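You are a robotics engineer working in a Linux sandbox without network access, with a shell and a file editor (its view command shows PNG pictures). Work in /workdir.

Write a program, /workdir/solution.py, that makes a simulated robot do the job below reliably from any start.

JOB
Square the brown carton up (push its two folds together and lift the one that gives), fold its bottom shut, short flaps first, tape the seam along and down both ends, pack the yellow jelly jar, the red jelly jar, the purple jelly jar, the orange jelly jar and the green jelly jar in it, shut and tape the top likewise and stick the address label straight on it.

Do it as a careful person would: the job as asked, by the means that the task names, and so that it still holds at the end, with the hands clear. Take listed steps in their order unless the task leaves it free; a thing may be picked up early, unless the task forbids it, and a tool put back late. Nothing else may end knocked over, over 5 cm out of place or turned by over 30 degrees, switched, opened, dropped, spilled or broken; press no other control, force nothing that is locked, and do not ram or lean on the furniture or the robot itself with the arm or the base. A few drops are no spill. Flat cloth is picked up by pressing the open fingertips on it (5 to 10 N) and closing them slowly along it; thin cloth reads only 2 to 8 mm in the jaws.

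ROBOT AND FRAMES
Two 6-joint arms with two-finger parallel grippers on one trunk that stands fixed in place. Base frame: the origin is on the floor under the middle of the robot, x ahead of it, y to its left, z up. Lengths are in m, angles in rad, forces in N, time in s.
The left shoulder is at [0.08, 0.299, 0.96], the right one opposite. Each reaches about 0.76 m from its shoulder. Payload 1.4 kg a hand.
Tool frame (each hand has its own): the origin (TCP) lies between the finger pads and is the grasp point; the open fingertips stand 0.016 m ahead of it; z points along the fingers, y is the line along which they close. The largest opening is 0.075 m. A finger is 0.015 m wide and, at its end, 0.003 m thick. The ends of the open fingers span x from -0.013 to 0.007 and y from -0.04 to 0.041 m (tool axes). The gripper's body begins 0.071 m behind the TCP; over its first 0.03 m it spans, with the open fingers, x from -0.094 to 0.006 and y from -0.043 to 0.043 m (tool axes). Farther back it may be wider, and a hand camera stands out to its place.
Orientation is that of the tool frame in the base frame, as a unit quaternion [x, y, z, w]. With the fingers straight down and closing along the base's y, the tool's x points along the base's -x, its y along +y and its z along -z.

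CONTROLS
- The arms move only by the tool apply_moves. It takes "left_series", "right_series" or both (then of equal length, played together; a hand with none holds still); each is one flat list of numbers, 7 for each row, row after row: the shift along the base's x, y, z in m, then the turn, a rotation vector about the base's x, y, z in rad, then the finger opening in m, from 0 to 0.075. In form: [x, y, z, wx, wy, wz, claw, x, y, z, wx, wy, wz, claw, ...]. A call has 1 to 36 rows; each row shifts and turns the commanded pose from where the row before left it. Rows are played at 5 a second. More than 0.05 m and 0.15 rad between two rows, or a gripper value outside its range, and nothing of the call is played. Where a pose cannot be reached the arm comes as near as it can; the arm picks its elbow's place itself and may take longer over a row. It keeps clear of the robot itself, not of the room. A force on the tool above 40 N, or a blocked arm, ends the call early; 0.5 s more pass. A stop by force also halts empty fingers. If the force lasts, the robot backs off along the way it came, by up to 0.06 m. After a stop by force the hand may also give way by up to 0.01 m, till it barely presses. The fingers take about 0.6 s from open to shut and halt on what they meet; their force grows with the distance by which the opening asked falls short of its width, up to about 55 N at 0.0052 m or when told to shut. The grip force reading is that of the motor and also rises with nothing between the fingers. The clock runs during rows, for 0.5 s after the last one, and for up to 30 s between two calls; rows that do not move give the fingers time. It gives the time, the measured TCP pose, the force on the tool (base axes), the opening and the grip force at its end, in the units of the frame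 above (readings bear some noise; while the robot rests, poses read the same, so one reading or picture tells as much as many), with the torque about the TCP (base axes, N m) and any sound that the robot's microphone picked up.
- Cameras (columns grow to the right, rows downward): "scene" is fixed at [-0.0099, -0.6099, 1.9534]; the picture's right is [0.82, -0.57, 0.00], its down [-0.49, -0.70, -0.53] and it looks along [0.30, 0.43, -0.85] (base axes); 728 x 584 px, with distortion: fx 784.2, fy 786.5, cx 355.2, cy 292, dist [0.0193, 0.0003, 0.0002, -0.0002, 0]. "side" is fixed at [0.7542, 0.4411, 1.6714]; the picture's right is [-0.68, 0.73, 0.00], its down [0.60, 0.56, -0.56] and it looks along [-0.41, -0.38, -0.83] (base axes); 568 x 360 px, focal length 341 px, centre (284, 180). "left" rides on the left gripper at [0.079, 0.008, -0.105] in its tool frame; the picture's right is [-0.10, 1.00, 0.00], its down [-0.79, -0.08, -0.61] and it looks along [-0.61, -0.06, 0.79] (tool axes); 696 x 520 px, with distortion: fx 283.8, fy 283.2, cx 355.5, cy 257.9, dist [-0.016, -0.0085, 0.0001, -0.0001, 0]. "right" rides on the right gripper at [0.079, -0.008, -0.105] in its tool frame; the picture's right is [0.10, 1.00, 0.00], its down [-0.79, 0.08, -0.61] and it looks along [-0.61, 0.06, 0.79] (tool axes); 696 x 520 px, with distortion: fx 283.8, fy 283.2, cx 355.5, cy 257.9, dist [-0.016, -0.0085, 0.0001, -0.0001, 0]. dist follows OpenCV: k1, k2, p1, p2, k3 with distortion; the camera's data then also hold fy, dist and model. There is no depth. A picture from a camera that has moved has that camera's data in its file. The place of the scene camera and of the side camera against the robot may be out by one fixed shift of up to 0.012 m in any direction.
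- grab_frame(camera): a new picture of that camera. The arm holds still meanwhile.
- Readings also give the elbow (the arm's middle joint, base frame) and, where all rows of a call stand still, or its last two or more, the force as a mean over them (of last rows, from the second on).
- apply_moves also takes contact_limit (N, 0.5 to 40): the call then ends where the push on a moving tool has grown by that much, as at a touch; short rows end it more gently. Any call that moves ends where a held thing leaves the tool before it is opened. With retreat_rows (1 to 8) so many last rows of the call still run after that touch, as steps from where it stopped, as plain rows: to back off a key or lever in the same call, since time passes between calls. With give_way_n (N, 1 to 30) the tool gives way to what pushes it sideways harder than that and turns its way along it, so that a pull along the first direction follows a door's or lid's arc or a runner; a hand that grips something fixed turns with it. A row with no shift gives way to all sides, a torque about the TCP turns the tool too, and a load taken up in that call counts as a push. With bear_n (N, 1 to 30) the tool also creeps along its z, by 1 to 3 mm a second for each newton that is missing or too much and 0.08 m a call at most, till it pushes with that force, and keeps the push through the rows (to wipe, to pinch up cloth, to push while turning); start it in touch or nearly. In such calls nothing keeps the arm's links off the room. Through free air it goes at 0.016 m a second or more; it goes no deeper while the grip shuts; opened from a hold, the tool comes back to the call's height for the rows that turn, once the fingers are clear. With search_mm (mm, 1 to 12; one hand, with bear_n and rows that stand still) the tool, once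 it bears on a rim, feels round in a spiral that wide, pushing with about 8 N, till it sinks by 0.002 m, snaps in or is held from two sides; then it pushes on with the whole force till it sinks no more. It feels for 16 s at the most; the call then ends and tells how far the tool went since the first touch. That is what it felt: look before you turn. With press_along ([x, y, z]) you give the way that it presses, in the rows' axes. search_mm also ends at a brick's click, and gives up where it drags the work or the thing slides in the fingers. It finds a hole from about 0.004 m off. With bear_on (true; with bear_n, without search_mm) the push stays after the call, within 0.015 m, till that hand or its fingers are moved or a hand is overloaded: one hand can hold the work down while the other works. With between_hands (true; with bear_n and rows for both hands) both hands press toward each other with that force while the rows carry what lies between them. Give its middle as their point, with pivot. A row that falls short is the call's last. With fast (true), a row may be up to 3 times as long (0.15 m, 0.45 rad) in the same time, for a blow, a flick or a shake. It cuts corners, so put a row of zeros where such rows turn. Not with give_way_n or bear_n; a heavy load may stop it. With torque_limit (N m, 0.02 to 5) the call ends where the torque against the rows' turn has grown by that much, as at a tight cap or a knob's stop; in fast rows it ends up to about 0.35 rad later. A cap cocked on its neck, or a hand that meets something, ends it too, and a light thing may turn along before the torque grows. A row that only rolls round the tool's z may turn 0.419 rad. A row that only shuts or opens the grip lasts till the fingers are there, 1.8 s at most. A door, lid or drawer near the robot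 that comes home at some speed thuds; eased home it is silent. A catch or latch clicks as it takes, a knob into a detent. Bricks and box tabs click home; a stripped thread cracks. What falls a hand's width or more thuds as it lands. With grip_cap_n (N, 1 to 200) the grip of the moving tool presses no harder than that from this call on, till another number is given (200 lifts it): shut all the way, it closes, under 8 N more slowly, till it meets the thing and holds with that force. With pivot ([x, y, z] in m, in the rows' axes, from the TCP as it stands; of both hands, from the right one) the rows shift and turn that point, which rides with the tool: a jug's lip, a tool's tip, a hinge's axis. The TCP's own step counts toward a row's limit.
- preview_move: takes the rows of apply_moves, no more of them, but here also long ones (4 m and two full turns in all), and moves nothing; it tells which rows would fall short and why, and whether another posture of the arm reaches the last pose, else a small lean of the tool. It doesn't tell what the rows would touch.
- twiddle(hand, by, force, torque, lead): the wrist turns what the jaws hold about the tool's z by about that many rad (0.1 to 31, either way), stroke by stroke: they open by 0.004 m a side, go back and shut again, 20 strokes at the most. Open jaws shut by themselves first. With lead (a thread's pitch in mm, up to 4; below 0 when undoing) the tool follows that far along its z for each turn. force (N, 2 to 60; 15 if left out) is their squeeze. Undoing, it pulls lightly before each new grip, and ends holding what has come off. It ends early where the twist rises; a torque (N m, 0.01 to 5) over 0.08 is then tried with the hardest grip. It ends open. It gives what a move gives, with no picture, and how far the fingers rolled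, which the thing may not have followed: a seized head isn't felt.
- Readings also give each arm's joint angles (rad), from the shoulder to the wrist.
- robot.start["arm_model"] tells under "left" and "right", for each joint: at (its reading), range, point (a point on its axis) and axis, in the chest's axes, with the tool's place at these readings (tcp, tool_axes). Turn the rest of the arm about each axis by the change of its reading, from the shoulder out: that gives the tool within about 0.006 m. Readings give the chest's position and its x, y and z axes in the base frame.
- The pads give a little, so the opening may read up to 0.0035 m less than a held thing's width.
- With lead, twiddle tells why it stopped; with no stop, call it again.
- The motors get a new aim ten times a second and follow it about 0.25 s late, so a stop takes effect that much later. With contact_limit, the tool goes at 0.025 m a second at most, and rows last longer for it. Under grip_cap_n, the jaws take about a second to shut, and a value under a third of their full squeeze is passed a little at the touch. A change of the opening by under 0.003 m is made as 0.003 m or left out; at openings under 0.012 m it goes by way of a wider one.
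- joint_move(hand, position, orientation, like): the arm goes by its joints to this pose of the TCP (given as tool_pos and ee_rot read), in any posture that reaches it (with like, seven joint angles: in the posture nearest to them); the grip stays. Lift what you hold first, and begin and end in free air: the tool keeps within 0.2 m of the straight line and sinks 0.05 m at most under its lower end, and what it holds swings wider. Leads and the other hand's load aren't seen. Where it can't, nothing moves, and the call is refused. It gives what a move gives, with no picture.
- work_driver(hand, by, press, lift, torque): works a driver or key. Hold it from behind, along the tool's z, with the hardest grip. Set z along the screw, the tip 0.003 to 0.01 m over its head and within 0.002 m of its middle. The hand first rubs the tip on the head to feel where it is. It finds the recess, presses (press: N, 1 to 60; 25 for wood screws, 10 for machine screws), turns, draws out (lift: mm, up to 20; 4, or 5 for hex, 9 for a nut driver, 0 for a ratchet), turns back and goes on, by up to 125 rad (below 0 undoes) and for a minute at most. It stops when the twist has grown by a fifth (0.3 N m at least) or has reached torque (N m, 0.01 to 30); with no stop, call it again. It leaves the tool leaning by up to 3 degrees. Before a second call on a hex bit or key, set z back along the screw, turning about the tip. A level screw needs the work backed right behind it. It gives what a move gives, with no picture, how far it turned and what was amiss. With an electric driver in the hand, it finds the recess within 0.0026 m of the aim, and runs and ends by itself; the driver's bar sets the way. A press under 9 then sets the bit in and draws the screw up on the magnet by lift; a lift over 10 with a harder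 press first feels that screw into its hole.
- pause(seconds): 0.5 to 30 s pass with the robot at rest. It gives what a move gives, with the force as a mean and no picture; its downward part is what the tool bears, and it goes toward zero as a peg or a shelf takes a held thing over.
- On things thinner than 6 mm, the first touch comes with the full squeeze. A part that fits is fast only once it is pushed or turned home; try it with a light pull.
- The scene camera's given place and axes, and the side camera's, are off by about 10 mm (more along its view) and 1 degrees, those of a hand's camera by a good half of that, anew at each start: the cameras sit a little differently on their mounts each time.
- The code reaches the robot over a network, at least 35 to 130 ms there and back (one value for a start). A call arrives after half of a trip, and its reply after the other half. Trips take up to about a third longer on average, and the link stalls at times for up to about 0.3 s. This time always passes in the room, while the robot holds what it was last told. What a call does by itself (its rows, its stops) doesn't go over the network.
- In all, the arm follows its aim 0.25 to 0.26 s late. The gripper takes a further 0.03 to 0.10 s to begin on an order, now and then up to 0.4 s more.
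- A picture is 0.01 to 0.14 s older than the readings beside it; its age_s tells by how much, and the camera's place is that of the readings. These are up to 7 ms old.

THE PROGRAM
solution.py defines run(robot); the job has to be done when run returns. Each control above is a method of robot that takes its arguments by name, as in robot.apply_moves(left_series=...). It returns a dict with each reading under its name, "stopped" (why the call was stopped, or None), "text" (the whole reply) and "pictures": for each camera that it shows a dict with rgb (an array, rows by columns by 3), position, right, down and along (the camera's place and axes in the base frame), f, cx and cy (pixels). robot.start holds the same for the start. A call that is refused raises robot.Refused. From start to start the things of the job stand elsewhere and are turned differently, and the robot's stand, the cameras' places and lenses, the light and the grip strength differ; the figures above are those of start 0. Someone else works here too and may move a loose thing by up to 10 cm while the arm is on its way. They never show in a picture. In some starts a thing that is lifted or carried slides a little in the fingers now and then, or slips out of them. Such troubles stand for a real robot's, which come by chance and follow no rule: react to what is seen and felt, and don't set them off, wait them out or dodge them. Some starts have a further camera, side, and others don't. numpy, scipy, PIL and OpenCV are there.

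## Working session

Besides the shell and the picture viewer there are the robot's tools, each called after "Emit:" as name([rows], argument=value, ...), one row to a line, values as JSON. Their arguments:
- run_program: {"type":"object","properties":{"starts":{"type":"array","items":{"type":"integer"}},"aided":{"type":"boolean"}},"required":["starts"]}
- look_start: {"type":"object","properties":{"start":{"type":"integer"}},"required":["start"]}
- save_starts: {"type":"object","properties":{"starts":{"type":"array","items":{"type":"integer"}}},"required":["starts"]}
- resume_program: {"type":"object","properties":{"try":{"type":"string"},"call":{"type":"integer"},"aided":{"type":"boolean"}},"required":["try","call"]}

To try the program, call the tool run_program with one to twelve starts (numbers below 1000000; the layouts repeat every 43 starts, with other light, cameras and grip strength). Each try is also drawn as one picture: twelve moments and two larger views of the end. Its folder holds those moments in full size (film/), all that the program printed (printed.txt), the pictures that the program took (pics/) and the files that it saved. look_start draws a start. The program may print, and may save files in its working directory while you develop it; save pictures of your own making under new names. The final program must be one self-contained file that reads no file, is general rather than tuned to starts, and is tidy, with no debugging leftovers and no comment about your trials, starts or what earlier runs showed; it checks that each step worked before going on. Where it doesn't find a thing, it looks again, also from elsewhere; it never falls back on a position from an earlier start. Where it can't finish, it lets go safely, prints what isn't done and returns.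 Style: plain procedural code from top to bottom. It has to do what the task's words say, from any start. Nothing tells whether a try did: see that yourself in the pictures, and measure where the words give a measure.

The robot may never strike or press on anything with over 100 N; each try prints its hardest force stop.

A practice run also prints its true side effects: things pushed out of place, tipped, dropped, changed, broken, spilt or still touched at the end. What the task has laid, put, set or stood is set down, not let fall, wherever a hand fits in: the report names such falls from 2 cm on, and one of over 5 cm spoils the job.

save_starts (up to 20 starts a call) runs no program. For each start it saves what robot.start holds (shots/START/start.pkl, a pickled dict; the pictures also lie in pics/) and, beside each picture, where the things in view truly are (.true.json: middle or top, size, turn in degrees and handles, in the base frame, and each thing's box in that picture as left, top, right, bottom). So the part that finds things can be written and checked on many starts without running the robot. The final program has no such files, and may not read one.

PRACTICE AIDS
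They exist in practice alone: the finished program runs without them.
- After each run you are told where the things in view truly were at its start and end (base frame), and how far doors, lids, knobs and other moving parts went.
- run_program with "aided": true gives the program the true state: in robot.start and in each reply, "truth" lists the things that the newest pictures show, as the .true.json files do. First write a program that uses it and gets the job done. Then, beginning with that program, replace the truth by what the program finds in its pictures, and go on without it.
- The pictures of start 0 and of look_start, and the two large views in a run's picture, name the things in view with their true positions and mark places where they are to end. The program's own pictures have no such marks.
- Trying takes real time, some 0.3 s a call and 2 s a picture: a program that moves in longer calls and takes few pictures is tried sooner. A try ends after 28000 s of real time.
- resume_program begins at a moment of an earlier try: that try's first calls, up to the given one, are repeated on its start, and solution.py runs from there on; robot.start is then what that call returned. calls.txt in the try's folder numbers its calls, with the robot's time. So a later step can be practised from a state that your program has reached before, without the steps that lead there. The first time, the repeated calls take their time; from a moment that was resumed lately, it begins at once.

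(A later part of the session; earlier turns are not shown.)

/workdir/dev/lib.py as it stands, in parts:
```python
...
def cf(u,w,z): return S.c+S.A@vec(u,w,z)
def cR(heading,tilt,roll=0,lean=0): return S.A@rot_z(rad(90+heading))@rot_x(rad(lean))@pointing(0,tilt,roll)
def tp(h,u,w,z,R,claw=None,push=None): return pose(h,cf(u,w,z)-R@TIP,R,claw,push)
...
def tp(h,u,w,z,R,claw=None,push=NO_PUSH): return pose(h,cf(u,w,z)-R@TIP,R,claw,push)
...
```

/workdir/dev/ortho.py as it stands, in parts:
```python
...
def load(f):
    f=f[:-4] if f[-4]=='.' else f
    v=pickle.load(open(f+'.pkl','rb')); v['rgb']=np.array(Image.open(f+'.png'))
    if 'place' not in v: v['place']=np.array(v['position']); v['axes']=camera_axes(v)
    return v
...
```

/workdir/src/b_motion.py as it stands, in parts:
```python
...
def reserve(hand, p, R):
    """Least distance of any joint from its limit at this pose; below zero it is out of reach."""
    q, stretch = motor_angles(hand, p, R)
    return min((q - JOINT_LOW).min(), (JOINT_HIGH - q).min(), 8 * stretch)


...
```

```bash
cd /workdir; cat src/a_base.py src/b_motion.py
```

```text
from types import SimpleNamespace

import cv2
import numpy as np
from scipy import ndimage
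from scipy.linalg import block_diag
from scipy.optimize import least_squares
from scipy.sparse import coo_matrix
from scipy.sparse.csgraph import connected_components
from scipy.spatial.transform import Rotation

LEFT, RIGHT = "left", "right"
HANDS = (LEFT, RIGHT)
SIDE = {LEFT: 1.0, RIGHT: -1.0}
EX, EY, EZ = np.eye(3)
rad = np.radians


# ---------------------------------------------------------------- small geometry

def vec(*values):
    return np.array(values, float)


def unit(v):
    return np.asarray(v, float) / np.linalg.norm(v)


def turn(rotvec):
    return Rotation.from_rotvec(rotvec).as_matrix()


def rotvec(R):
    return Rotation.from_matrix(R).as_rotvec()


def rot_x(a):
    c, s = np.cos(a), np.sin(a)
    return np.array([[1, 0, 0], [0, c, -s], [0, s, c]])


def rot_y(a):
    c, s = np.cos(a), np.sin(a)
    return np.array([[c, 0, s], [0, 1, 0], [-s, 0, c]])


def rot_z(a):
    c, s = np.cos(a), np.sin(a)
    return np.array([[c, -s, 0], [s, c, 0], [0, 0, 1]])


def tool_axes(z, x):
    """Tool orientation with the fingers along z and the camera's side toward x."""
    z = unit(z)
    x = unit(np.asarray(x, float) - z * np.dot(x, z))
    return np.column_stack([x, np.cross(z, x), z])


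def pointing(yaw=0.0, tilt=0.0, roll=0.0):
    """Fingers down, tilted outward along the heading yaw, then rolled (degrees)."""
    return rot_z(rad(yaw)) @ rot_y(-rad(tilt)) @ np.diag([-1.0, 1.0, -1.0]) @ rot_z(-rad(roll))


# ---------------------------------------------------------------- arm kinematics
# Joints: base yaw, shoulder, elbow, wrist pitch, wrist yaw, roll.

ARM_BASE = {LEFT: vec(0.06, 0.3, 0.96), RIGHT: vec(0.06, -0.3, 0.96)}
SHOULDER, UPPER_ARM, FOREARM, WRIST = 0.02, 0.264, vec(0.245, 0, 0.06), 0.074
WRIST_TO_TCP = vec(0.044, 0, 0.1663)
TOOL_AT_ZERO = rot_y(np.pi / 2)
JOINT_LOW = vec(-2.5, -1.536, 0.035, -1.536, -1.536, -2.059)
JOINT_HIGH = vec(2.5, 2.059, 3.054, 1.536, 1.536, 2.059)
BACKLASH = rad([0.135, 0, 0, 0, 0.03, 0.035])
STIFFNESS = vec(80, 80, 80, 10, 10, 10)
FLEX = rad([0.03, 0.03, 0.025, 0.25, 0.65, 0.3])
WIDE, TIP, NO_PUSH, NO_LOAD = 0.075, vec(0, 0, 0.016), np.zeros(6), (0.0, np.zeros(3))


def forward(hand, q):
    A = rot_z(q[0])
    p = ARM_BASE[hand] + A[:, 0] * SHOULDER
    A = A @ rot_y(q[1])
    p = p + A[:, 2] * UPPER_ARM
    A = A @ rot_y(q[2] - np.pi / 2)
    p = p + A @ FOREARM
    A = A @ rot_y(q[3])
    R = A @ rot_z(q[4]) @ rot_x(q[5]) @ TOOL_AT_ZERO
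    return p + A[:, 0] * WRIST + R @ WRIST_TO_TCP, R


def inverse(hand, p, R):
    """Joint angles for a pose, and by how much the arm could still stretch."""
    w = p - R @ WRIST_TO_TCP - ARM_BASE[hand]
    yaw = np.arctan2(w[1], w[0])
    M = rot_z(-yaw) @ R @ TOOL_AT_ZERO.T
    side = np.arcsin(np.clip(M[1, 0], -1, 1))
    pitch = (np.arctan2(-M[2, 0], M[0, 0]) + np.pi / 2) % (2 * np.pi) - np.pi / 2
    N = (rot_y(pitch) @ rot_z(side)).T @ M
    out = np.hypot(w[0], w[1]) - WRIST * np.cos(pitch) - SHOULDER
    up = w[2] + WRIST * np.sin(pitch)
    a, b, d = UPPER_ARM, np.linalg.norm(FOREARM), np.hypot(out, up)
    shoulder = np.pi / 2 - np.arctan2(up, out) - np.arccos(np.clip((a * a + d * d - b * b) / (2 * a * d), -1, 1))
    elbow = np.arccos(np.clip((d * d - a * a - b * b) / (2 * a * b), -1, 1)) + np.arctan2(FOREARM[2], FOREARM[0])
    q = vec(yaw, shoulder, elbow, pitch - shoulder - elbow + np.pi / 2, side, np.arctan2(N[2, 1], N[1, 1]))
    return q, a + b - d


def joint_readings(hand, reply):
    j, s = reply[hand + "_joint angles"], SIDE[hand]
    return vec(-s * j[0], j[1], j[3], j[4], s * (j[5] - np.pi / 2), -s * j[6])


def sag(q):
    """How far the links hang behind their motors under the arm's own weight."""
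    forearm = q[1] + q[2] - np.pi / 2
    pitch = forearm + q[3]
    on_yaw = -0.48 * np.sin(pitch) * np.sin(q[4])
    on_pitch = np.cos(pitch) * (1.14 + 0.48 * np.cos(q[4]))
    on_elbow = on_pitch + 20.3 * (rot_y(forearm) @ FOREARM)[0]
    on_shoulder = on_elbow + 8.5 * np.sin(q[1])
    return rad([0, 0.3 + 0.03 * on_shoulder, 0.15 + 0.025 * on_elbow, 0.25 * on_pitch + 0.15 * np.tanh(on_pitch / 0.03),
                0.65 * on_yaw + 0.06 * np.tanh(on_yaw / 0.03), 0])


# ---------------------------------------------------------------- cameras

def lens(picture):
    K = np.array([[picture["f"], 0, picture["cx"]], [0, picture.get("fy", picture["f"]), picture["cy"]], [0, 0, 1]])
    return K, np.array(picture.get("dist", np.zeros(5)), float)


def camera_axes(picture):
    return Rotation.from_matrix(np.column_stack([picture["right"], picture["down"], picture["along"]])).as_matrix()


def normalised(picture, pixels):
    K, dist = lens(picture)
    xy = cv2.undistortPoints(np.asarray(pixels, float).reshape(-1, 1, 2), K, dist).reshape(-1, 2)
    return np.column_stack([xy, np.ones(len(xy))])


def features(picture):
    grey = cv2.createCLAHE(2.0, (6, 6)).apply(cv2.cvtColor(picture["rgb"], cv2.COLOR_RGB2GRAY))
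    mask = np.full(grey.shape, 255, np.uint8)
    fingers = np.array([[-105, -55], [-55, -55], [-60, 100], [50, 100], [45, -55], [95, -55],
                        [235, 110], [205, 400], [-235, 400], [-255, 110]])
    cv2.fillPoly(mask, [(fingers * picture["f"] / 284 + [picture["cx"], picture["cy"]]).astype(np.int32)], 0)
    points, descriptors = cv2.SIFT_create(1800, contrastThreshold=0.02).detectAndCompute(grey, mask)
    if len(points) < 10:
        return np.zeros((0, 3)), np.zeros((0, 128), np.float32)
    return normalised(picture, [k.pt for k in points]), np.sqrt(descriptors / descriptors.sum(1, keepdims=True))


def matches(a, b):
    """Index pairs of the features that two pictures share and that fit one rigid motion."""
    if min(len(a[0]), len(b[0])) < 10:
        return []
    likeness = a[1] @ b[1].T
    rows, best = np.arange(len(likeness)), likeness.argmax(1)
    mutual = likeness.argmax(0)[best] == rows
    first = likeness[rows, best].copy()
    likeness[rows, best] = 0
    keep = np.flatnonzero(mutual & (1 - first < 0.6 * (1 - likeness.max(1))))
    if len(keep) < 15:
        return []
    _, fits = cv2.findEssentialMat(a[0][keep, :2], b[0][best[keep], :2], np.eye(3), cv2.RANSAC, 0.999, 0.003, 400)
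    if fits is None or fits.sum() < 12:
        return []
    return [(k, best[k]) for k in keep[fits[:, 0] > 0]]


def tracks(views):
    """For each feature seen in several views: its ray in each view, and which views show it."""
    found = [features(v) for v in views]
    first = np.cumsum([0] + [len(f[0]) for f in found])
    links = np.array([(first[i] + a, first[j] + b) for i in range(len(views)) for j in range(i)
                      for a, b in matches(found[i], found[j])], int).reshape(-1, 2)
    count, track = connected_components(coo_matrix((np.ones(len(links)), links.T), (first[-1], first[-1])), False)
    view = np.repeat(np.arange(len(views)), np.diff(first))
    rays, seen = np.ones((count, len(views), 3)), np.zeros((count, len(views)), int)
    rays[track, view] = np.vstack([f[0] for f in found])
    np.add.at(seen, (track, view), 1)
    keep = (seen.max(1) == 1) & (seen.sum(1) >= 2)
    return rays[keep], seen[keep] > 0


def hand_camera_pose(view, errors):
    """True place and axes of a hand's camera, given that arm's twelve errors."""
    q = view["joints"]
    p, R = forward(view["hand"], q + sag(q) + view["slack"] + errors[:6])
    return p + R @ (view["mount"][0] + errors[6:9]), R @ turn(errors[9:12]) @ view["mount"][1]


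def solve_errors(views):
    """Bundle adjustment: the joint offsets and camera mounts under which all shared features line up."""
    n = len(views)
    rays, seen = tracks(views)
    spread = np.r_[np.tile(np.r_[rad([2, 0.2, 0.2, 4, 4, 3]), [0.004] * 3, rad([0.5] * 3)], 2),
                   np.tile([0.0003] * 3 + [0.001] * 3, n)]

    def poses(x):
        out = [hand_camera_pose(v, x[:12] if v["hand"] == LEFT else x[12:24]) for v in views]
        own = x[24:].reshape(n, 6)
        return np.array([c for c, _ in out]) + own[:, :3], turn(own[:, 3:]) @ np.array([A for _, A in out])

    x = np.zeros(len(spread))
    for step, scale in enumerate(np.repeat([20, 8, 3, 1.5, 1.0, 0.7, 0.7], 4)):
        place, axes = poses(x)
        if step <= 16 and step % 4 == 0:
            d = np.einsum("nij,pnj->pni", axes, rays / np.linalg.norm(rays, axis=2, keepdims=True))
            across = (np.eye(3) - d[..., None] * d[..., None, :]) * seen[..., None, None]
            points = np.linalg.solve(across.sum(1) + 1e-9 * np.eye(3), (across @ place[..., None]).sum(1))[..., 0]
        offset = points[:, None] - place
        local = np.einsum("nji,pnj->pni", axes, offset)
        depth = np.maximum(local[..., 2:], 0.05)
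        miss = 284 * (local[..., :2] / depth - rays[..., :2])
        size = np.linalg.norm(miss, axis=2)
        ahead = ~(seen & (local[..., 2] < 0.08)).any(1, keepdims=True)
        w = seen * ahead / np.hypot(scale, size)
        by_point = 284 * (w[..., None] / depth)[..., None] * (
            axes.transpose(0, 2, 1)[:, :2] - (local[..., :2] / depth)[..., None] * axes[:, None, :, 2])
        by_pose = np.concatenate([-by_point, np.cross(by_point, offset[:, :, None])], 3)
        miss *= w[..., None]
        slack = np.linalg.inv(np.einsum("pnki,pnkj->pij", by_point, by_point) + 0.25 * np.eye(3))
        shared = np.einsum("pnki,pnkj->pnij", by_pose, by_point).reshape(len(rays), 6 * n, 3)
        pull = np.einsum("pnki,pnk->pi", by_point, miss)
        H = block_diag(*np.einsum("pnki,pnkj->nij", by_pose, by_pose)) - np.tensordot(shared @ slack, shared, ([0, 2], [0, 2]))
        g = np.einsum("pnki,pnk->ni", by_pose, miss).ravel() - np.einsum("pai,pi->a", shared @ slack, pull)
        chain = np.eye(6 * n, len(x), 24)
        for k in range(24):
            p, A = poses(x + 1e-5 * (np.arange(len(x)) == k))
            chain[:, k] = np.column_stack([p - place, rotvec(A @ axes.transpose(0, 2, 1))]).ravel() / 1e-5
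        H = chain.T @ H @ chain + np.diag(spread ** -2)
        dx = -np.linalg.solve(H, chain.T @ g + x / spread ** 2)
        x += dx
        points -= np.einsum("pij,pj->pi", slack, pull + np.einsum("pai,a->pi", shared, chain @ dx))
    fits = seen & ahead & (size < 1.0)
    return {LEFT: x[:12], RIGHT: x[12:24]}, np.linalg.inv(H)[:24, :24], points[fits.sum(1) >= 3]


# ---------------------------------------------------------------- moving the arms
# Poses are given as they truly are; the arm's errors are taken out on the way to the robot.

S = SimpleNamespace()


class Trouble(Exception):
    """A step did not work."""


def begin(robot):
    S.robot, S.reply = robot, robot.start
    S.errors = {h: np.zeros(12) for h in HANDS}
    S.joints = {h: joint_readings(h, S.reply) for h in HANDS}
    S.slack = {h: np.zeros(6) for h in HANDS}
    S.trim = {h: np.zeros(6) for h in HANDS}
    S.load = {h: NO_LOAD for h in HANDS}
    S.aim = {h: (None, None, WIDE, NO_PUSH) for h in HANDS}
    S.command = {h: read_pose(h) for h in HANDS}
    S.aim = {h: (*where(h), min(opening(h), WIDE), NO_PUSH) for h in HANDS}


def call(name, **arguments):
    reply = getattr(S.robot, name)(**arguments)
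    S.reply = {**S.reply, **reply} if name == "grab_frame" else reply
    for h in HANDS:
        q = joint_readings(h, S.reply)
        S.slack[h] = np.clip(S.slack[h] - (q - S.joints[h]), -BACKLASH, BACKLASH)
        S.joints[h] = q
    return reply


def read_pose(hand):
    return np.array(S.reply[hand + "_tool_pos"]), Rotation.from_quat(S.reply[hand + "_ee_rot"]).as_matrix()


def where(hand):
    q = S.joints[hand]
    return forward(hand, q + sag(q) + S.slack[hand] + S.errors[hand][:6] - FLEX * torques(hand, q, S.aim[hand][3]))


def opening(hand):
    return S.reply[hand + "_opening"]


def force(hand):
    return np.array(S.reply.get(hand + "_mean force", S.reply[hand + "_ft_force"]))


def motor_angles(hand, p, R):
    q, stretch = inverse(hand, p, R)
    return q - sag(q) - S.errors[hand][:6], stretch


def reserve(hand, p, R):
    """Least distance of any joint from its limit at this pose; below zero it is out of reach."""
    q, stretch = motor_angles(hand, p, R)
    return min((q - JOINT_LOW).min(), (JOINT_HIGH - q).min(), 8 * stretch)


def jacobian(hand, q):
    """Motion of the fingertips and turn of the hand per joint."""
    p, R = forward(hand, q)
    moved = [forward(hand, q + 1e-5 * d) for d in np.eye(6)]
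    return np.column_stack([np.r_[p1 - p + (R1 - R) @ TIP, rotvec(R1 @ R.T)] for p1, R1 in moved]) / 1e-5


def torques(hand, q, push):
    """What the joints exert to push with the fingertips and to bear the hand's load."""
    weight, middle = S.load[hand]
    lever = forward(hand, q)[1] @ (middle - TIP)
    return jacobian(hand, q).T @ (push + weight * np.r_[EZ, np.cross(lever, EZ)])


def command_for(hand, p, R, push):
    """The pose to command so that the soft arm rests at p, R while it exerts push."""
    q = motor_angles(hand, p, R)[0]
    if push.any() or S.load[hand][0]:
        q = q + torques(hand, q, push) * (1 / STIFFNESS + FLEX)
    return forward(hand, np.clip(q + S.trim[hand], JOINT_LOW, JOINT_HIGH))


def pose(hand, p=None, R=None, claw=None, push=None):
    """A waypoint; what is left out stays as the hand is aimed now."""
    if push is not None and len(push) == 3:
        push = np.r_[push, 0, 0, 0]
    return tuple(old if new is None else new for old, new in zip(S.aim[hand], (p, R, claw, push)))


def blend(a, b, share):
    return a[0] + share * (b[0] - a[0]), turn(share * rotvec(b[1] @ a[1].T)) @ a[1]


def between(a, b, share):
    return *blend(a, b, share), b[2], a[3] + share * (b[3] - a[3])


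def rows_along(paths, speed):
    """Rows for hands that pass their waypoints together, at speed m/s."""
    rows, last = {h: [] for h in paths}, {h: S.aim[h] for h in paths}
    for k in range(max(map(len, paths.values()))):
        goal = {h: path[min(k, len(path) - 1)] for h, path in paths.items()}
        count = max(max(np.linalg.norm(goal[h][0] - last[h][0]) / (speed / 5), np.linalg.norm(goal[h][3] - last[h][3]) / 3,
                        np.linalg.norm(rotvec(goal[h][1] @ last[h][1].T)) / min(0.13, 0.05 + speed / 2)) for h in paths)
        count = max(1, int(np.ceil(count - 1e-6)))
        for h in paths:
            rows[h] += [between(last[h], goal[h], (i + 1) / count) for i in range(count)]
        last = goal
    return rows


def swing(hand, goal, start=None):
    """Waypoints that take the arm to a pose by turning each joint evenly."""
    q0, q1 = (inverse(hand, *w[:2])[0] for w in (start or S.aim[hand], goal))
    return [(*forward(hand, q), *goal[2:]) for q in np.linspace(q0, q1, 1 + max(1, int(abs(q1 - q0).max() / 0.25)))[1:]]


def play(rows, **options):
    """Plays the rows and tells why they were stopped, or None."""
    for first in range(0, len(next(iter(rows.values()))), 36):
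        series, commands = {}, {}
        for h in rows:
            commands[h], numbers = [S.command[h]], []
            for p, R, claw, push in rows[h][first:first + 36]:
                (p0, R0), (p1, R1) = commands[h][-1], command_for(h, p, R, push)
                share = 1 / max(1, np.linalg.norm(p1 - p0) / 0.049, np.linalg.norm(rotvec(R1 @ R0.T)) / 0.148)
                shift, spin = share * (p1 - p0), share * rotvec(R1 @ R0.T)
                commands[h].append((p0 + shift, turn(spin) @ R0))
                numbers += [*shift, *spin, np.clip(claw, 0, WIDE)]
            series[h + "_series"] = [float(v) for v in numbers]
        stopped = call("apply_moves", **series, **options)["stopped"]
        for h in rows:
            aims = [S.aim[h]] + rows[h][first:first + 36]
            S.command[h], S.aim[h] = commands[h][-1], aims[-1]
            if stopped:
                places = np.array([c[0] for c in commands[h]])
                along = np.linspace(0, len(places) - 1.001, 20 * len(places))
                fine = np.column_stack([np.interp(along, np.arange(len(places)), column) for column in places.T])
                k, share = divmod(along[np.linalg.norm(fine - read_pose(h)[0], axis=1).argmin()], 1)
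                S.command[h] = blend(commands[h][int(k)], commands[h][int(k) + 1], share)
                S.aim[h] = between(aims[int(k)], aims[int(k) + 1], share)
        if stopped:
            return stopped
    return None


def move_both(paths, speed=0.2, **options):
    return play(rows_along(paths, speed), **options)


def move(hand, *path, speed=0.2, **options):
    return move_both({hand: path}, speed, **options)


def go(hand, p=None, R=None, claw=None, push=None, speed=0.2, **options):
    return move(hand, pose(hand, p, R, claw, push), speed=speed, **options)


def shift(hand, by, speed=0.2, **options):
    return go(hand, S.aim[hand][0] + by, speed=speed, **options)


def settle(*hands, within=0.0015):
    """Nudges the motors until friction no longer keeps the hands off their aims."""
    for _ in range(4):
        off = [h for h in hands if np.linalg.norm(where(h)[0] - S.aim[h][0]) > within]
        if not off:
            return
        for h in off:
            miss = inverse(h, *S.aim[h][:2])[0] - inverse(h, *where(h))[0]
            S.trim[h] = np.clip(S.trim[h] + 0.8 * miss, -0.08, 0.08)
        move_both({h: [S.aim[h]] * 2 for h in off})


def anchor(hand):
    """In free air: makes the robot's commanded pose known again."""
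    S.trim[hand] = np.zeros(6)
    S.command[hand] = p, R = command_for(hand, *S.aim[hand][:2], S.aim[hand][3])
    call("joint_move", hand=hand, position=p.tolist(), orientation=Rotation.from_matrix(R).as_quat().tolist())


def look(hand, picture=None):
    """A picture of a hand's camera with what is needed to place it."""
    view = dict(picture or call("grab_frame", camera=hand)["pictures"][hand])
    p, R = forward(hand, S.joints[hand])
    view.update(hand=hand, joints=S.joints[hand], slack=S.slack[hand],
                mount=(R.T @ (view["position"] - p), R.T @ camera_axes(view)))
    return place_view(view)


def place_view(view):
    view["place"], view["axes"] = hand_camera_pose(view, S.errors[view["hand"]])
    return view


# x, y, z of the left hand, its tilt outward, its lean and its roll; the right hand mirrors them.
SURVEY = [(0.29, 0.42, 1.00, -8, 0, -35), (0.29, 0.44, 0.95, 25, -15, 10), (0.43, 0.34, 1.04, 30, -15, -50),
          (0.35, 0.24, 0.95, 35, -35, -90), (0.39, 0.15, 0.97, 10, -30, -70), (0.47, 0.20, 1.02, 27, -5, 80),
          (0.37, 0.27, 0.93, 25, -10, 70), (0.24, 0.23, 0.95, 50, 25, 80), (0.30, 0.22, 1.02, 5, 10, 0)]


def survey_pose(hand, x, y, z, tilt, lean, roll):
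    s = SIDE[hand]
    R = rot_z(np.arctan2(s * (y - 0.3), x - 0.06)) @ rot_y(-rad(tilt)) @ rot_x(rad(s * lean)) @ pointing() @ rot_z(rad(s * roll))
    return vec(x, s * y, z), R, WIDE, NO_PUSH


def calibrate():
    """Looks over the table from many sides and learns the arms' errors from the pictures."""
    views = [look(h, S.robot.start["pictures"][h]) for h in HANDS]
    for entry in SURVEY:
        move_both({h: [survey_pose(h, *entry)] * 2 for h in HANDS})
        views += [look(h) for h in HANDS]
    S.errors, S.doubt, S.points = solve_errors(views)
    S.aim = {h: (*where(h), WIDE, NO_PUSH) for h in HANDS}
    return [place_view(v) for v in views]
```

```bash
cd /workdir; cat dev/lib.py; cat solution.py
```

```text
# dev harness: production parts + logging, resume, cached calibration
import glob,os,json,pickle,sys,hashlib,time
for _f in sorted(glob.glob('/workdir/src/*.py')): exec(compile(open(_f).read(),_f,'exec'))
from PIL import Image
np.set_printoptions(precision=3,suppress=True,linewidth=200)
L,R_=LEFT,RIGHT
class D: n=0; hist={}; tag=''; quiet=False
def log(*a):
    with open('log.txt','a') as f: print(*a,file=f)
def truth(name): return [t for t in S.reply.get('truth',[]) if t['name']==name]
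def tsum():
    o=[]
    for t in S.reply.get('truth',[]):
        n=t['name']
        if n=='brown carton': o.append(f"C{t['centre']} y{t['yaw']:.0f} t{t['tilt']}".replace(', ',' '))
        elif 'now' in t: o.append(''.join(w[0] for w in n.split()[2:4])+f":{t['now']:.0f}")
    return ' '.join(sorted(o))
def snap():
    D.hist[D.n]=pickle.dumps({k:v for k,v in vars(S).items() if k not in('robot','reply','views')})
    with open('hist.pkl','ab') as f: pickle.dump((D.n,D.hist[D.n]),f)
_call,_play,_look,_anchor=call,play,look,anchor
def call(name,**a):
    snap(); r=_call(name,**a); D.n+=1
    if name=='grab_frame':
        p=r['pictures'][a['camera']]; os.makedirs('my',exist_ok=True); Image.fromarray(p['rgb']).save(f"my/{D.n:03d}_{a['camera']}.png")
    return r
def show(hs,tag=''):
    r=S.reply; out=f"#{D.n} [{r['time_s']:.0f}] {tag} "
    for h in hs:
        p,R=where(h); c,Rc=S.aim[h][:2]
        out+=f"{h[0].upper()}{p} e{((p-c)*1000).round().astype(int)} r{np.degrees(np.linalg.norm(rotvec(R@Rc.T))):.0f} F{np.round(force(h)).astype(int)} o{opening(h)*1000:.0f} g{r[h+'_gripper_force']:.0f} "
    if r['stopped']: out+=' STOP '+str(r['stopped'])[:80]
    for k in r:
        if 'reach' in k or 'sound' in k or 'hear' in k: out+=f' {k[:24]}:{str(r[k])[:90]}'
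    log(' '.join(out.split()).replace('[ ','['),tsum())
def play(rows,**kw):
    for h,v in rows.items():
        m=min(v,key=lambda w:reserve(h,*w[:2]))
        if reserve(h,*m[:2])<0: log('  !reserve',h,round(reserve(h,*m[:2]),2),motor_angles(h,*m[:2])[0].round(2))
    r=_play(rows,**kw)
    pickle.dump((D.n,S.command,{k:v for k,v in S.reply.items() if k!='pictures'}),open('replies.pkl','ab'))
    if not D.quiet or r: show(rows,sys._getframe(2).f_code.co_name[:6] if sys._getframe(2).f_code.co_name not in('move','run') else '')
    return r
def look(hand,picture=None):
    v=_look(hand,picture)
    if picture is None: pickle.dump({k:x for k,x in v.items() if k!='rgb'},open(f"my/{D.n:03d}_{hand}.pkl",'wb'))
    return v
def grab(c):
    if c in HANDS: return look(c)
    p=call('grab_frame',camera=c)['pictures'][c]; pickle.dump({k:x for k,x in p.items() if k!='rgb'},open(f"my/{D.n:03d}_{c}.pkl",'wb')); return p
def init(robot,src=None,n=None,fresh=False):
    begin(robot); D.n=0; D.hist={}
    if src:
        src=glob.glob(f'/workdir/runs/{src}*')[0]; f=open(src+'/hist.pkl','rb')
        try:
            while 1: k,v=pickle.load(f); D.hist[k]=v
        except EOFError: pass
        with open('hist.pkl','wb') as g:
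            for k in D.hist:
                if k<n: pickle.dump((k,D.hist[k]),g)
        vars(S).update(pickle.loads(D.hist[n])); S.aim={h:(*a[:3],np.r_[a[3],0,0,0][:6]) for h,a in S.aim.items()}; D.n=n; S.views=pickle.load(open(S.cache,'rb'))[3]; return
    key=hashlib.md5(repr([robot.start['left_tool_pos'],robot.start['right_tool_pos'],robot.start['pictures']['left']['f']]).encode()).hexdigest()[:8]
    os.makedirs('/workdir/cache',exist_ok=True); S.cache=f'/workdir/cache/{key}.pkl'; log(os.getcwd(),key)
    if os.path.exists(S.cache) and not fresh:
        S.errors,S.doubt,S.points,S.views=pickle.load(open(S.cache,'rb')); S.aim={h:(*where(h),WIDE,NO_PUSH) for h in HANDS}
    else:
        D.quiet=True; S.views=calibrate(); D.quiet=False; pickle.dump((S.errors,S.doubt,S.points,S.views),open(S.cache,'wb'))
        for h in HANDS: log(h,np.degrees(S.errors[h][:6]).round(2),(S.errors[h][6:9]*1000).round(1),np.degrees(S.errors[h][9:]).round(2),len(S.points))
def tip(p,R,off=(0,0,0.016)): return np.array(p)-R@np.array(off)
T=0.7345
def main(f):
    def run(robot):
        try: f(robot)
        except BaseException:
            import traceback; log(traceback.format_exc()[-900:])
        finally: snap()
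    return run
def gun_axes(d,n,phi):
    c,s=np.cos(rad(phi)),np.sin(rad(phi)); h=d*c+n*s; u=n*c-d*s
    return np.column_stack([-h,u,np.cross(n,d)])
def azv(az): return vec(np.cos(rad(az)),np.sin(rad(az)),0)
def gpose(p,G,push=np.zeros(3)):
    P,R=p+G@S.grip[0],G@S.grip[1]
    w=np.r_[push,np.cross(p-(P+R@TIP),push)]
    return P,R,0.0,w
def gwhere():
    P,R=where(R_); G=R@S.grip[1].T; return P-G@S.grip[0],G
def tgun():
    t=truth('red tape gun'); return t and (t[0]['centre'],t[0]['yaw'],t[0]['tilt'],t[0].get('handles'))
def camto(h,c,target,up=-15,claw=0.075,do=True):
    v=S.views[0 if h==L else 1]; m,A=v['mount']; c=np.array(c)
    z=unit(np.array(target)-c); best=None
    for a in range(0,360,10):
        x=unit(np.cross(z,[np.cos(rad(a)),np.sin(rad(a)),0.01])); 
        for x in (x,np.cross(z,x)):
            C=np.column_stack([x,np.cross(z,x),z])@rot_x(rad(up)); R=C@A.T; p=c-R@m
            s=min(reserve(h,p,R),0.2)-abs(rotvec(R@S.aim[h][1].T)).sum()*0.02
            if (p+R@TIP)[2]>0.78 and (best is None or s>best[0]): best=(s,p,R)
    if do: go(h,best[1],best[2],claw)
    return best
def glog(tag=''):
    p,G=gwhere(); log('  gun',tag,p,'ga',G[:,0].round(2),'F',force(R_).round(1),'M',S.reply['right_torque'],tgun())
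def cf(u,w,z): return S.c+S.A@vec(u,w,z)
def cR(heading,tilt,roll=0,lean=0): return S.A@rot_z(rad(90+heading))@rot_x(rad(lean))@pointing(0,tilt,roll)
def tp(h,u,w,z,R,claw=None,push=None): return pose(h,cf(u,w,z)-R@TIP,R,claw,push)
def flap(h,which,b,r,along,R,f=4.0,claw=None,off=0.006):
    "which: 'l','r' (short), 'f','b' (long); b angle; r from hinge; along = coordinate along the hinge"
    n={'l':-EX,'r':EX,'f':-EY,'b':EY}[which]; half=0.11 if which in 'lr' else 0.075; z0=-0.004 if which in 'lr' else 0
    a=rad(b); out=n*np.cos(a)+EZ*np.sin(a); d=EZ*np.cos(a)-n*np.sin(a)
    p=n*half+EZ*z0+d*r+out*off+(EY if which in 'lr' else EX)*along
    return tp(h,*p,R,claw,-S.A@out*f)
def inf(h): p,R=where(h); return (S.A.T@(p+R@TIP-S.c))
def retruth():
    t=truth('brown carton')[0]; A=rot_z(rad(t['yaw'])); c=vec(*t['centre'])+A@vec(0,0.0768,0); log('  frame',S.A.T@(c-S.c)*[1,1,0],t['yaw']); S.c=vec(c[0],c[1],S.c[2]); S.A=A
def flap(h,which,b,r,along,R,f=3.0,claw=None,off=0.006,fr=0.0,shift=(0,0,0)):
    n={'l':-EX,'r':EX,'f':-EY,'b':EY}[which]; half=0.11 if which in 'lr' else 0.075; z0=-0.004 if which in 'lr' else 0
    a=rad(b); out=n*np.cos(a)+EZ*np.sin(a); d=EZ*np.cos(a)-n*np.sin(a)
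    p=n*half+EZ*z0+d*r+out*off+(EY if which in 'lr' else EX)*along+vec(*shift)
    return tp(h,*p,R,claw,-S.A@(out*f+d*fr))
def t2m(p): return rot_z(rad(2.1))@vec(*p)+vec(0.0095,-0.002,-0.0055)
def retruth():
    t=truth('brown carton')[0]; A=rot_z(rad(t['yaw']+2.1)); c=t2m(t['centre'])+A@vec(0.003,0.0768,0); log('  frame',S.A.T@(c-S.c)*[1,1,0],t['yaw']); S.c=vec(c[0],c[1],S.c[2]); S.A=A
def tp(h,u,w,z,R,claw=None,push=NO_PUSH): return pose(h,cf(u,w,z)-R@TIP,R,claw,push)
def cv(*a): return S.A@vec(*a)
def both(): log('   L',inf(L),'R',inf(R_))
def fold(h,which,angles,r,along,R,f,brace=None,fr=2.0,fmax=12,shift=(0,0,0)):
    n={'l':-EX,'r':EX,'f':-EY,'b':EY}[which]
    for b in angles:
        off=0.006+max(0,0.007*(1-b/40)); out=S.A@(n*np.cos(rad(b))+EZ*np.sin(rad(b)))
        w=flap(h,which,b,r,along,R,f=f,fr=fr*np.cos(rad(b)),off=off,shift=shift); paths={h:[w]}
        if brace: paths.update(brace(w))
        move_both(paths,speed=0.04); lag=(where(h)[0]-w[0])@out; f=np.clip(f+200*lag,1,fmax); log('    lag',round(lag*1000),'f',round(f,1))
    return f
def about(w,point,spin,push=NO_PUSH,claw=None):
    Q=turn(spin); return point+Q@(w[0]-point),Q@w[1],w[2] if claw is None else claw,np.r_[push,0,0,0][:6]
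def firm(*hands,gain=0.7,lim=0.2):
    for h in hands:
        miss=inverse(h,*S.aim[h][:2])[0]-inverse(h,*where(h))[0]; S.trim[h]=np.clip(S.trim[h]+gain*miss,-lim*vec(.2,.2,.2,1,1,1),lim*vec(.2,.2,.2,1,1,1))
import sys; sys.path.insert(0,'/workdir/dev')
from lib import *
@main
def run(robot):
    init(robot,'043',62)
    retruth()
    Q=cR(90,70,0); R=cR(0,25,0); W=-0.028
    g=pose(R_,cf(0.088,0.078,0.052),Q,0.04,NO_PUSH)
    move(R_,tp(R_,0.15,0.02,0.06,Q,0.04),pose(R_,g[0]-Q[:,2]*0.06,Q,0.04),g,speed=0.08); grab(R_)
    go(R_,claw=0.0); move(R_,pose(R_)); g=pose(R_,*where(R_)); both()
    u=S.A[:,0]
    for b in (15,30,45,60):
        move(R_,about(g,cf(0,0.075,0),u*rad(b),np.r_[-2*EZ,u*(0.35-0.1*np.sin(rad(b)))]),speed=0.04); both()
    grab('side')
    move(L,tp(L,0,W,0.01,R),tp(L,0,W-0.02,0.05,R),tp(L,0,W-0.04,0.10,R),speed=0.05); both()
    grab('side'); grab(L)
```

```bash
cd /workdir; ls runs | tail -5; ls runs/045*; ls shots/17 shots/17/pics; python3 -c "
import json
d=json.load(open([__import__('glob').glob('shots/17/pics/*scene*.true.json')][0][0]))
for t in (d if isinstance(d,list) else d.get('things',d)): print(t)
"; cat dev/gunk.py; cat dev/geo.py
```

```text
041_start17
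042_start17
043_start17
044_start17
045_start17
calls.txt
film
film.png
hist.pkl
log.txt
my
pics
printed.txt
replies.pkl
solution.py
shots/17:
pics
start.pkl

shots/17/pics:
000_left.json
000_left.png
000_left.true.json
000_right.json
000_right.png
000_right.true.json
000_scene.json
000_scene.png
000_scene.true.json
000_side.json
000_side.png
000_side.true.json
{'name': 'brown carton', 'centre': [0.445, 0.085, 0.742], 'size': [0.22, 0.101, 0.004], 'yaw': -90.0, 'tilt': 0, 'foot_top_z': [0.74, 0.743]}
{'name': 'jelly jar', 'centre': [0.331, 0.439, 0.772], 'size': [0.05, 0.05, 0.065], 'yaw': 65.0, 'tilt': 0, 'foot_top_z': [0.74, 0.805], 'box': [262, 172, 283, 200]}
{'name': 'brown carton inside', 'top': [0.4, 0.085, 0.818], 'size': [0.208, 0.138], 'yaw': -90.0}
{'name': 'jelly jar', 'centre': [0.409, 0.342, 0.772], 'size': [0.05, 0.05, 0.065], 'yaw': -115.0, 'tilt': 0, 'foot_top_z': [0.74, 0.805], 'box': [300, 186, 319, 214]}
{'name': 'jelly jar', 'centre': [0.426, 0.441, 0.772], 'size': [0.05, 0.05, 0.065], 'yaw': -154.0, 'tilt': 0, 'foot_top_z': [0.74, 0.805], 'box': [296, 163, 314, 190]}
{'name': 'jelly jar', 'centre': [0.51, -0.43, 0.772], 'size': [0.05, 0.05, 0.065], 'yaw': -110.0, 'tilt': 0, 'foot_top_z': [0.74, 0.805], 'box': [470, 428, 503, 466]}
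{'name': 'jelly jar', 'centre': [0.369, -0.496, 0.772], 'size': [0.05, 0.05, 0.065], 'yaw': 27.0, 'tilt': 0, 'foot_top_z': [0.74, 0.805], 'box': [418, 492, 451, 532]}
{'name': 'address label', 'centre': [0.54, 0.305, 0.815], 'size': [0.076, 0.114, 0.0], 'yaw': -90.0, 'tilt': 0, 'foot_top_z': [0.814, 0.816], 'box': [334, 172, 384, 200]}
{'name': 'red tape gun', 'centre': [0.489, -0.303, 0.769], 'size': [0.307, 0.125, 0.058], 'yaw': 5.0, 'tilt': 0, 'foot_top_z': [0.74, 0.798], 'handles': [[0.397, -0.328, 0.769]], 'box': [444, 367, 527, 416]}
{'name': 'parcel twine', 'centre': [0.61, -0.49, 0.778], 'size': [0.068, 0.068, 0.075], 'yaw': -90.0, 'tilt': 0, 'foot_top_z': [0.74, 0.815], 'box': [527, 432, 579, 483]}
{'name': 'brown carton right bottom flap', 'centre': [0.36, -0.1, 0.744], 'handles': [[0.33, -0.076, 0.744]], 'moves': 'turns', 'axis': [0.0, 1.0, -0.03], 'pivot': [0.398, -0.1, 0.744], 'now': -0.0, 'shut_open': [90.0, 0.0]}
{'name': 'gift tag box', 'centre': [0.57, 0.535, 0.755], 'size': [0.06, 0.09, 0.03], 'yaw': -82.0, 'tilt': 0, 'foot_top_z': [0.74, 0.77], 'box': [323, 140, 358, 167]}
{'name': 'brown carton right wall', 'centre': [0.445, -0.1, 0.744], 'moves': 'turns', 'axis': [-1.0, 0.0, 0.0], 'pivot': [0.445, -0.025, 0.743], 'now': 2.0, 'shut_open': [90.0, 0.0]}
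{'name': 'brown carton back bottom flap', 'centre': [0.356, -0.065, 0.751], 'handles': [[0.326, -0.101, 0.751]], 'moves': 'turns', 'axis': [0.0, -1.0, 0.0], 'pivot': [0.394, -0.065, 0.751], 'now': 0.0, 'shut_open': [90.0, 0.0], 'box': [312, 286, 349, 303]}
{'name': 'brown carton back wall', 'centre': [0.445, -0.065, 0.751], 'moves': 'turns', 'axis': [-1.0, 0.0, 0.0], 'pivot': [0.445, -0.175, 0.749], 'now': 178.0, 'shut_open': [90.0, 0.0], 'box': [341, 274, 400, 314]}
{'name': 'label feeder', 'centre': [0.566, 0.305, 0.777], 'size': [0.12, 0.118, 0.075], 'yaw': -90.0, 'tilt': 0, 'foot_top_z': [0.74, 0.815], 'box': [341, 166, 396, 222]}
import sys; sys.path.insert(0,'/workdir/dev')
from lib import *
S.errors={h:np.zeros(12) for h in HANDS}
def gun_axes(d,n,phi):
    c,s=np.cos(rad(phi)),np.sin(rad(phi)); h=d*c+n*s; u=n*c-d*s
    return np.column_stack([-h,u,np.cross(n,d)])
def grip(tilt,back=0.19,flip=False):
    # tool pose in the gun frame (origin roller centre)
    return vec(-back,0.025,0.0),pointing(180 if flip else 0,tilt,0)
def tool(g,p,G): return p+G@g[0],G@g[1]
if __name__=='__main__':
  for tilt in (0,25,45):
    print('grip tilt',tilt)
    g=grip(tilt)
    for c in ((0.42,0.0),(0.42,-0.15)):
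      print(' centre',c)
      for az in range(0,360,30):
        d=vec(np.cos(rad(az)),np.sin(rad(az)),0); row=''
        for phi in range(10,150,10):
            r=min(reserve(R_,*tool(g,vec(*c,T+0.12)+s*d,gun_axes(d,EZ,phi))) for s in (-0.12,0,0.12))
            row+=' #' if r>0.1 else ' +' if r>0 else ' .'
        if '#' in row or '+' in row: print('   az %3d'%az,row)
import sys; sys.path.insert(0,'/workdir/dev')
from lib import *
from scipy.spatial import cKDTree
from PIL import ImageDraw
if not hasattr(S,'errors'): S.errors={h:np.zeros(12) for h in HANDS}
def boxpts(lo,hi,step=0.012):
    g=[np.linspace(a,b,max(2,int(abs(b-a)/step)+1)) for a,b in zip(lo,hi)]
    P=np.stack(np.meshgrid(*g),-1).reshape(-1,3); return P[(np.isclose(P,lo)|np.isclose(P,hi)).any(1)]
def cyl(a,b,r,step=0.02):
    a,b=np.array(a,float),np.array(b,float); z=unit(b-a); x=unit(np.cross(z,[0.3,0.5,0.8])); y=np.cross(z,x); n=max(2,int(np.linalg.norm(b-a)/step)+1)
    t=np.linspace(0,2*np.pi,11)[:-1]; ring=np.cos(t)[:,None]*x+np.sin(t)[:,None]*y
    return np.vstack([c+r*ring for c in np.linspace(a,b,n)]+[a,b])
_F={}
def fingers(o):
    o=round(o,3)
    if o not in _F:
        P=[]
        for s in (-1,1):
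            for t in np.linspace(0,1,9):
                z=0.016-0.058*t; x0=-0.007-0.083*t; w=0.003+0.028*t
                for x in np.linspace(x0,0.008,2+int(8*t)): P+=[(x,s*o/2,z),(x,s*(o/2+w),z)]
                P+=[(x0,s*(o+w)/2,z),(0.008,s*(o+w)/2,z)]
        _F[o]=np.array(P)
    return _F[o]
BODY=np.vstack([boxpts((-0.094,-0.045,-0.07),(0.006,0.045,-0.042)),cyl((-0.044,0,-0.07),(-0.044,0,-0.2),0.033),boxpts((0,-0.008,-0.118),(0.07,0.008,-0.105)),boxpts((0.065,-0.025,-0.13),(0.105,0.025,-0.095))])
def hand_pts(p,R,o): return np.vstack([fingers(o),BODY])@R.T+p
def arm_pts(h,p,R):
    q=inverse(h,p,R)[0]; A=rot_z(q[0]); s=ARM_BASE[h]+A[:,0]*SHOULDER; A=A@rot_y(q[1]); e=s+A[:,2]*UPPER_ARM; A=A@rot_y(q[2]-np.pi/2); w=e+A@FOREARM; e2=e+A[:,2]*0.06
    B=A@rot_y(q[3]); c=w+B[:,0]*WRIST
    return np.vstack([cyl(s,e,0.035),cyl(e2,w,0.03),cyl(e,e2,0.04),cyl(w-B[:,1]*0.04,w+B[:,1]*0.04,0.033),cyl(c,c+B[:,2]*0.1,0.033),cyl(w+B[:,2]*0.06,c+B[:,2]*0.06,0.02)])
def allpts(h,p,R,o): return np.vstack([hand_pts(p,R,o),arm_pts(h,p,R)])
def body_gap(P):
    d=np.maximum(np.c_[P[:,0]-0.15,abs(P[:,1])-0.41,P[:,2]-0.86],0); return np.linalg.norm(d,axis=1).min()
def gap(P,Q): return cKDTree(P).query(Q)[0].min()
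GUN=np.vstack([cyl((0,0,-0.026),(0,0,0.026),0.011,0.01),cyl((-0.104,0.056,-0.026),(-0.104,0.056,0.026),0.051),boxpts((-0.28,0.014,-0.012),(-0.16,0.034,0.022)),boxpts((-0.016,0.005,-0.026),(0.002,0.03,0.026)),[(a,b,-0.029) for a in np.linspace(-0.16,0,14) for b in (-a*0.09-0.006,-a*0.3+0.006)]])
def gun_pts(p,G): return GUN@G.T+p
# carton frame: u long, w across (front wall at -w), z from the rim that is worked on (up = out of the opening)
def plates(short=(0,0),long=(0,0),theta=90,below=0.101):
    out={}; c,s=np.cos(rad(theta)),np.sin(rad(theta)); e=vec(c,s,0)
    for k,sg in enumerate((-1,1)):
        m=vec(sg*0.11,0,0); n=sg*vec(s,-c,0); a=rad(short[k]); f=np.cos(a)*EZ-np.sin(a)*n
        out['ws%d'%k]=(m+n*0.00175-EZ*below/2,e*0.075,EZ*below/2); out['s%d'%k]=(m+n*0.00175-EZ*0.004+f*0.038,e*0.072,f*0.038)
        m=e*0.075*sg; n=sg*EY; a=rad(long[k]); f=np.cos(a)*EZ-np.sin(a)*n
        out['wl%d'%k]=(m+n*0.00175-EZ*below/2,EX*0.11,EZ*below/2); out['l%d'%k]=(m+n*0.00175+f*0.038,EX*0.107,f*0.038)
    return out
def place(pl,c,yaw): A=rot_z(rad(yaw)); return {k:(c+A@m,A@a,A@b) for k,(m,a,b) in pl.items()}
def plate_gap(P,pl):
    m,a,b=pl; la,lb=np.linalg.norm(a),np.linalg.norm(b); X=(P-m)@np.column_stack([a/la,b/lb,np.cross(a/la,b/lb)])
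    return np.linalg.norm(np.maximum(abs(X)-[la,lb,0.00175],0),axis=1).min()
def draw(scenes,sc=900):
    rows=[]
    for clouds,pls in scenes:
        ims=[]
        for ax,c in (((-EY,-EX),(0,-0.33)),((-EY,-EZ),(0,-0.97)),((EX,-EZ),(0.36,-0.97))):
            im=Image.new('RGB',(560,440),'white'); d=ImageDraw.Draw(im); f=lambda P:(np.array(P)@np.array(ax).T-c)*sc+[280,220]
            d.line([tuple(x) for x in f([(0.3,-0.6,T),(0.3,0.6,T),(0.7,0.6,T)])],'green'); d.line([tuple(x) for x in f([(0.15,-0.41,0.8),(0.15,-0.41,0.86),(0.15,0.41,0.86),(0,0.41,0.86)])],'gray')
            for m,a,b in pls.values(): d.polygon([tuple(x) for x in f([m+a+b,m+a-b,m-a-b,m-a+b])],outline='brown')
            for P,col in zip(clouds,('blue','red','orange')):
                for x,y in f(P): d.rectangle((x,y,x+1,y+1),fill=col)
            ims.append(np.array(im))
        rows.append(np.hstack(ims))
    Image.fromarray(np.vstack(rows)).save('/workdir/v/m.png')
```

View /workdir/start0/pics/000_scene.png

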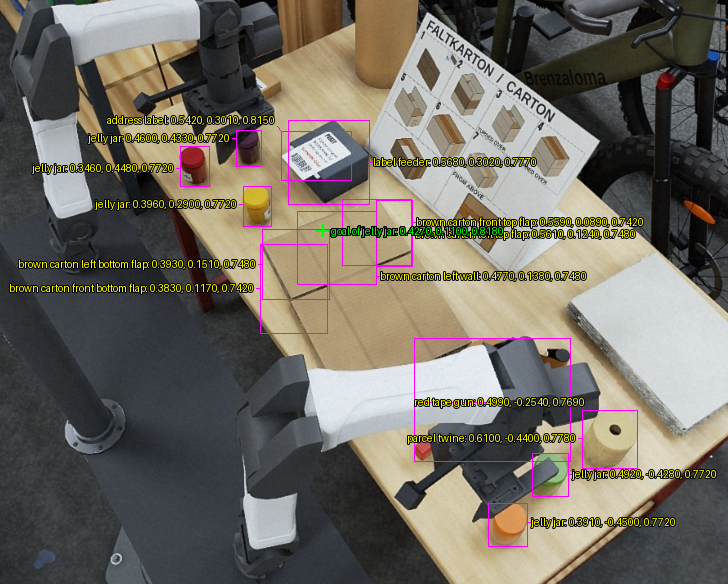

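```bash
cd /workdir
cat > dev/t6.py <<'E'
import sys; sys.path.insert(0,'/workdir/dev')
from lib import *
f=open(glob.glob('/workdir/runs/045*')[0]+'/hist.pkl','rb'); H={}
try:
    while 1: k,v=pickle.load(f); H[k]=v
except EOFError: pass
vars(S).update(pickle.loads(H[72]))
print(S.c,np.degrees(np.arctan2(S.A[1,0],S.A[0,0])),np.degrees(S.errors[L][:6]))
for u in (-0.07,0,0.05):
  for z in (0.0,0.03,0.06):
    print(u,z,[round(reserve(L,*tp(L,u,0,z,cR(0,t,90))[:2]),2) for t in (-5,0,5,10,15,20,25)],[round(reserve(L,*tp(L,u,0,z,cR(0,t,-90))[:2]),2) for t in (-5,0,5,10,15,20,25)])
E
python3 dev/t6.py; tail -12 runs/045*/log.txt | cut -c1-250
```

```text
[0.43  0.045 0.911] -125.9 [ 1.074 -0.006  0.09  -0.776  2.071  1.519]
-0.07 0.0 [np.float64(-0.17), np.float64(0.07), np.float64(0.25), np.float64(0.41), np.float64(0.56), np.float64(0.71), np.float64(0.76)] [np.float64(-0.05), np.float64(0.14), np.float64(0.31), np.float64(0.43), np.float64(0.43), np.float64(0.43), np.float64(0.43)]
-0.07 0.03 [np.float64(-0.36), np.float64(-0.09), np.float64(0.12), np.float64(0.29), np.float64(0.45), np.float64(0.6), np.float64(0.74)] [np.float64(-0.24), np.float64(0.0), np.float64(0.18), np.float64(0.34), np.float64(0.43), np.float64(0.43), np.float64(0.43)]
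-0.07 0.06 [np.float64(-0.41), np.float64(-0.35), np.float64(-0.04), np.float64(0.16), np.float64(0.33), np.float64(0.48), np.float64(0.63)] [np.float64(-0.43), np.float64(-0.17), np.float64(0.04), np.float64(0.22), np.float64(0.38), np.float64(0.43), np.float64(0.43)]
0 0.0 [np.float64(-0.06), np.float64(0.13), np.float64(0.3), np.float64(0.46), np.float64(0.59), np.float64(0.59), np.float64(0.59)] [np.float64(-0.05), np.float64(0.14), np.float64(0.31), np.float64(0.46), np.float64(0.6), np.float64(0.6), np.float64(0.6)]
0 0.03 [np.float64(-0.26), np.float64(-0.01), np.float64(0.18), np.float64(0.34), np.float64(0.49), np.float64(0.59), np.float64(0.59)] [np.float64(-0.23), np.float64(0.0), np.float64(0.18), np.float64(0.34), np.float64(0.5), np.float64(0.6), np.float64(0.6)]
0 0.06 [np.float64(-0.43), np.float64(-0.19), np.float64(0.04), np.float64(0.21), np.float64(0.37), np.float64(0.52), np.float64(0.59)] [np.float64(-0.43), np.float64(-0.17), np.float64(0.05), np.float64(0.22), np.float64(0.38), np.float64(0.53), np.float64(0.6)]
0.05 0.0 [np.float64(-0.05), np.float64(0.14), np.float64(0.31), np.float64(0.46), np.float64(0.47), np.float64(0.47), np.float64(0.47)] [np.float64(-0.09), np.float64(0.11), np.float64(0.28), np.float64(0.44), np.float64(0.59), np.float64(0.72), np.float64(0.72)]
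0.05 0.03 [np.float64(-0.22), np.float64(0.01), np.float64(0.19), np.float64(0.35), np.float64(0.47), np.float64(0.47), np.float64(0.47)] [np.float64(-0.37), np.float64(-0.03), np.float64(0.16), np.float64(0.32), np.float64(0.48), np.float64(0.63), np.float64(0.72)]
0.05 0.06 [np.float64(-0.43), np.float64(-0.16), np.float64(0.05), np.float64(0.22), np.float64(0.38), np.float64(0.47), np.float64(0.47)] [np.float64(-0.42), np.float64(-0.23), np.float64(0.02), np.float64(0.19), np.float64(0.36), np.float64(0.51), np.float64(0.66)]
#66 [109] R[0.439 -0.073 0.962] e[-2 -1 -1] r0 F[-2 -2 0] o3 g56 C[0.362 0.082 0.866] y-128 t90 bb:-0 bw:92 fb:-1 ft:2 lb:96 lw:88 rb:93 rw:88
   L [-0.006 -0.031 -0.008] R [0.075 0.077 0.045]
#67 [111] R[0.431 -0.067 0.96 ] e[2 -2 -1] r0 F[1 -1 4] o3 g56 C[0.363 0.082 0.866] y-128 t90 bb:14 bw:92 fb:-1 ft:2 lb:96 lw:88 rb:93 rw:88
   L [-0.006 -0.03  -0.008] R [0.075 0.068 0.043]
#68 [112] R[0.421 -0.06 0.957] e[2 -1 0] r1 F[0 -2 3] o3 g56 C[0.363 0.082 0.867] y-128 t90 bb:29 bw:92 fb:-1 ft:2 lb:96 lw:88 rb:93 rw:88
   L [-0.006 -0.03  -0.008] R [0.075 0.056 0.04 ]
#69 [114] R[0.411 -0.053 0.948] e[1 -2 -1] r1 F[0 -2 4] o3 g56 C[0.363 0.082 0.866] y-128 t90 bb:44 bw:92 fb:-1 ft:2 lb:96 lw:88 rb:92 rw:88
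   L [-0.006 -0.03  -0.008] R [0.076 0.046 0.032]
#70 [115] R[0.404 -0.047 0.938] e[0 0 -1] r0 F[0 -1 4] o3 g56 C[0.363 0.081 0.866] y-128 t90 bb:59 bw:93 fb:-1 ft:1 lb:96 lw:87 rb:92 rw:87
   L [-0.006 -0.029 -0.008] R [0.075 0.038 0.023]
#72 [119] L[0.371 0.089 1.022] e[2 1 -4] r1 F[-3 2 -2] o75 g0 C[0.363 0.081 0.866] y-128 t90 bb:59 bt:0 bw:93 fb:-1 lb:86 rb:89 rt:1 rw:87
   L [-0.002 -0.067  0.096] R [0.075 0.038 0.023]
```

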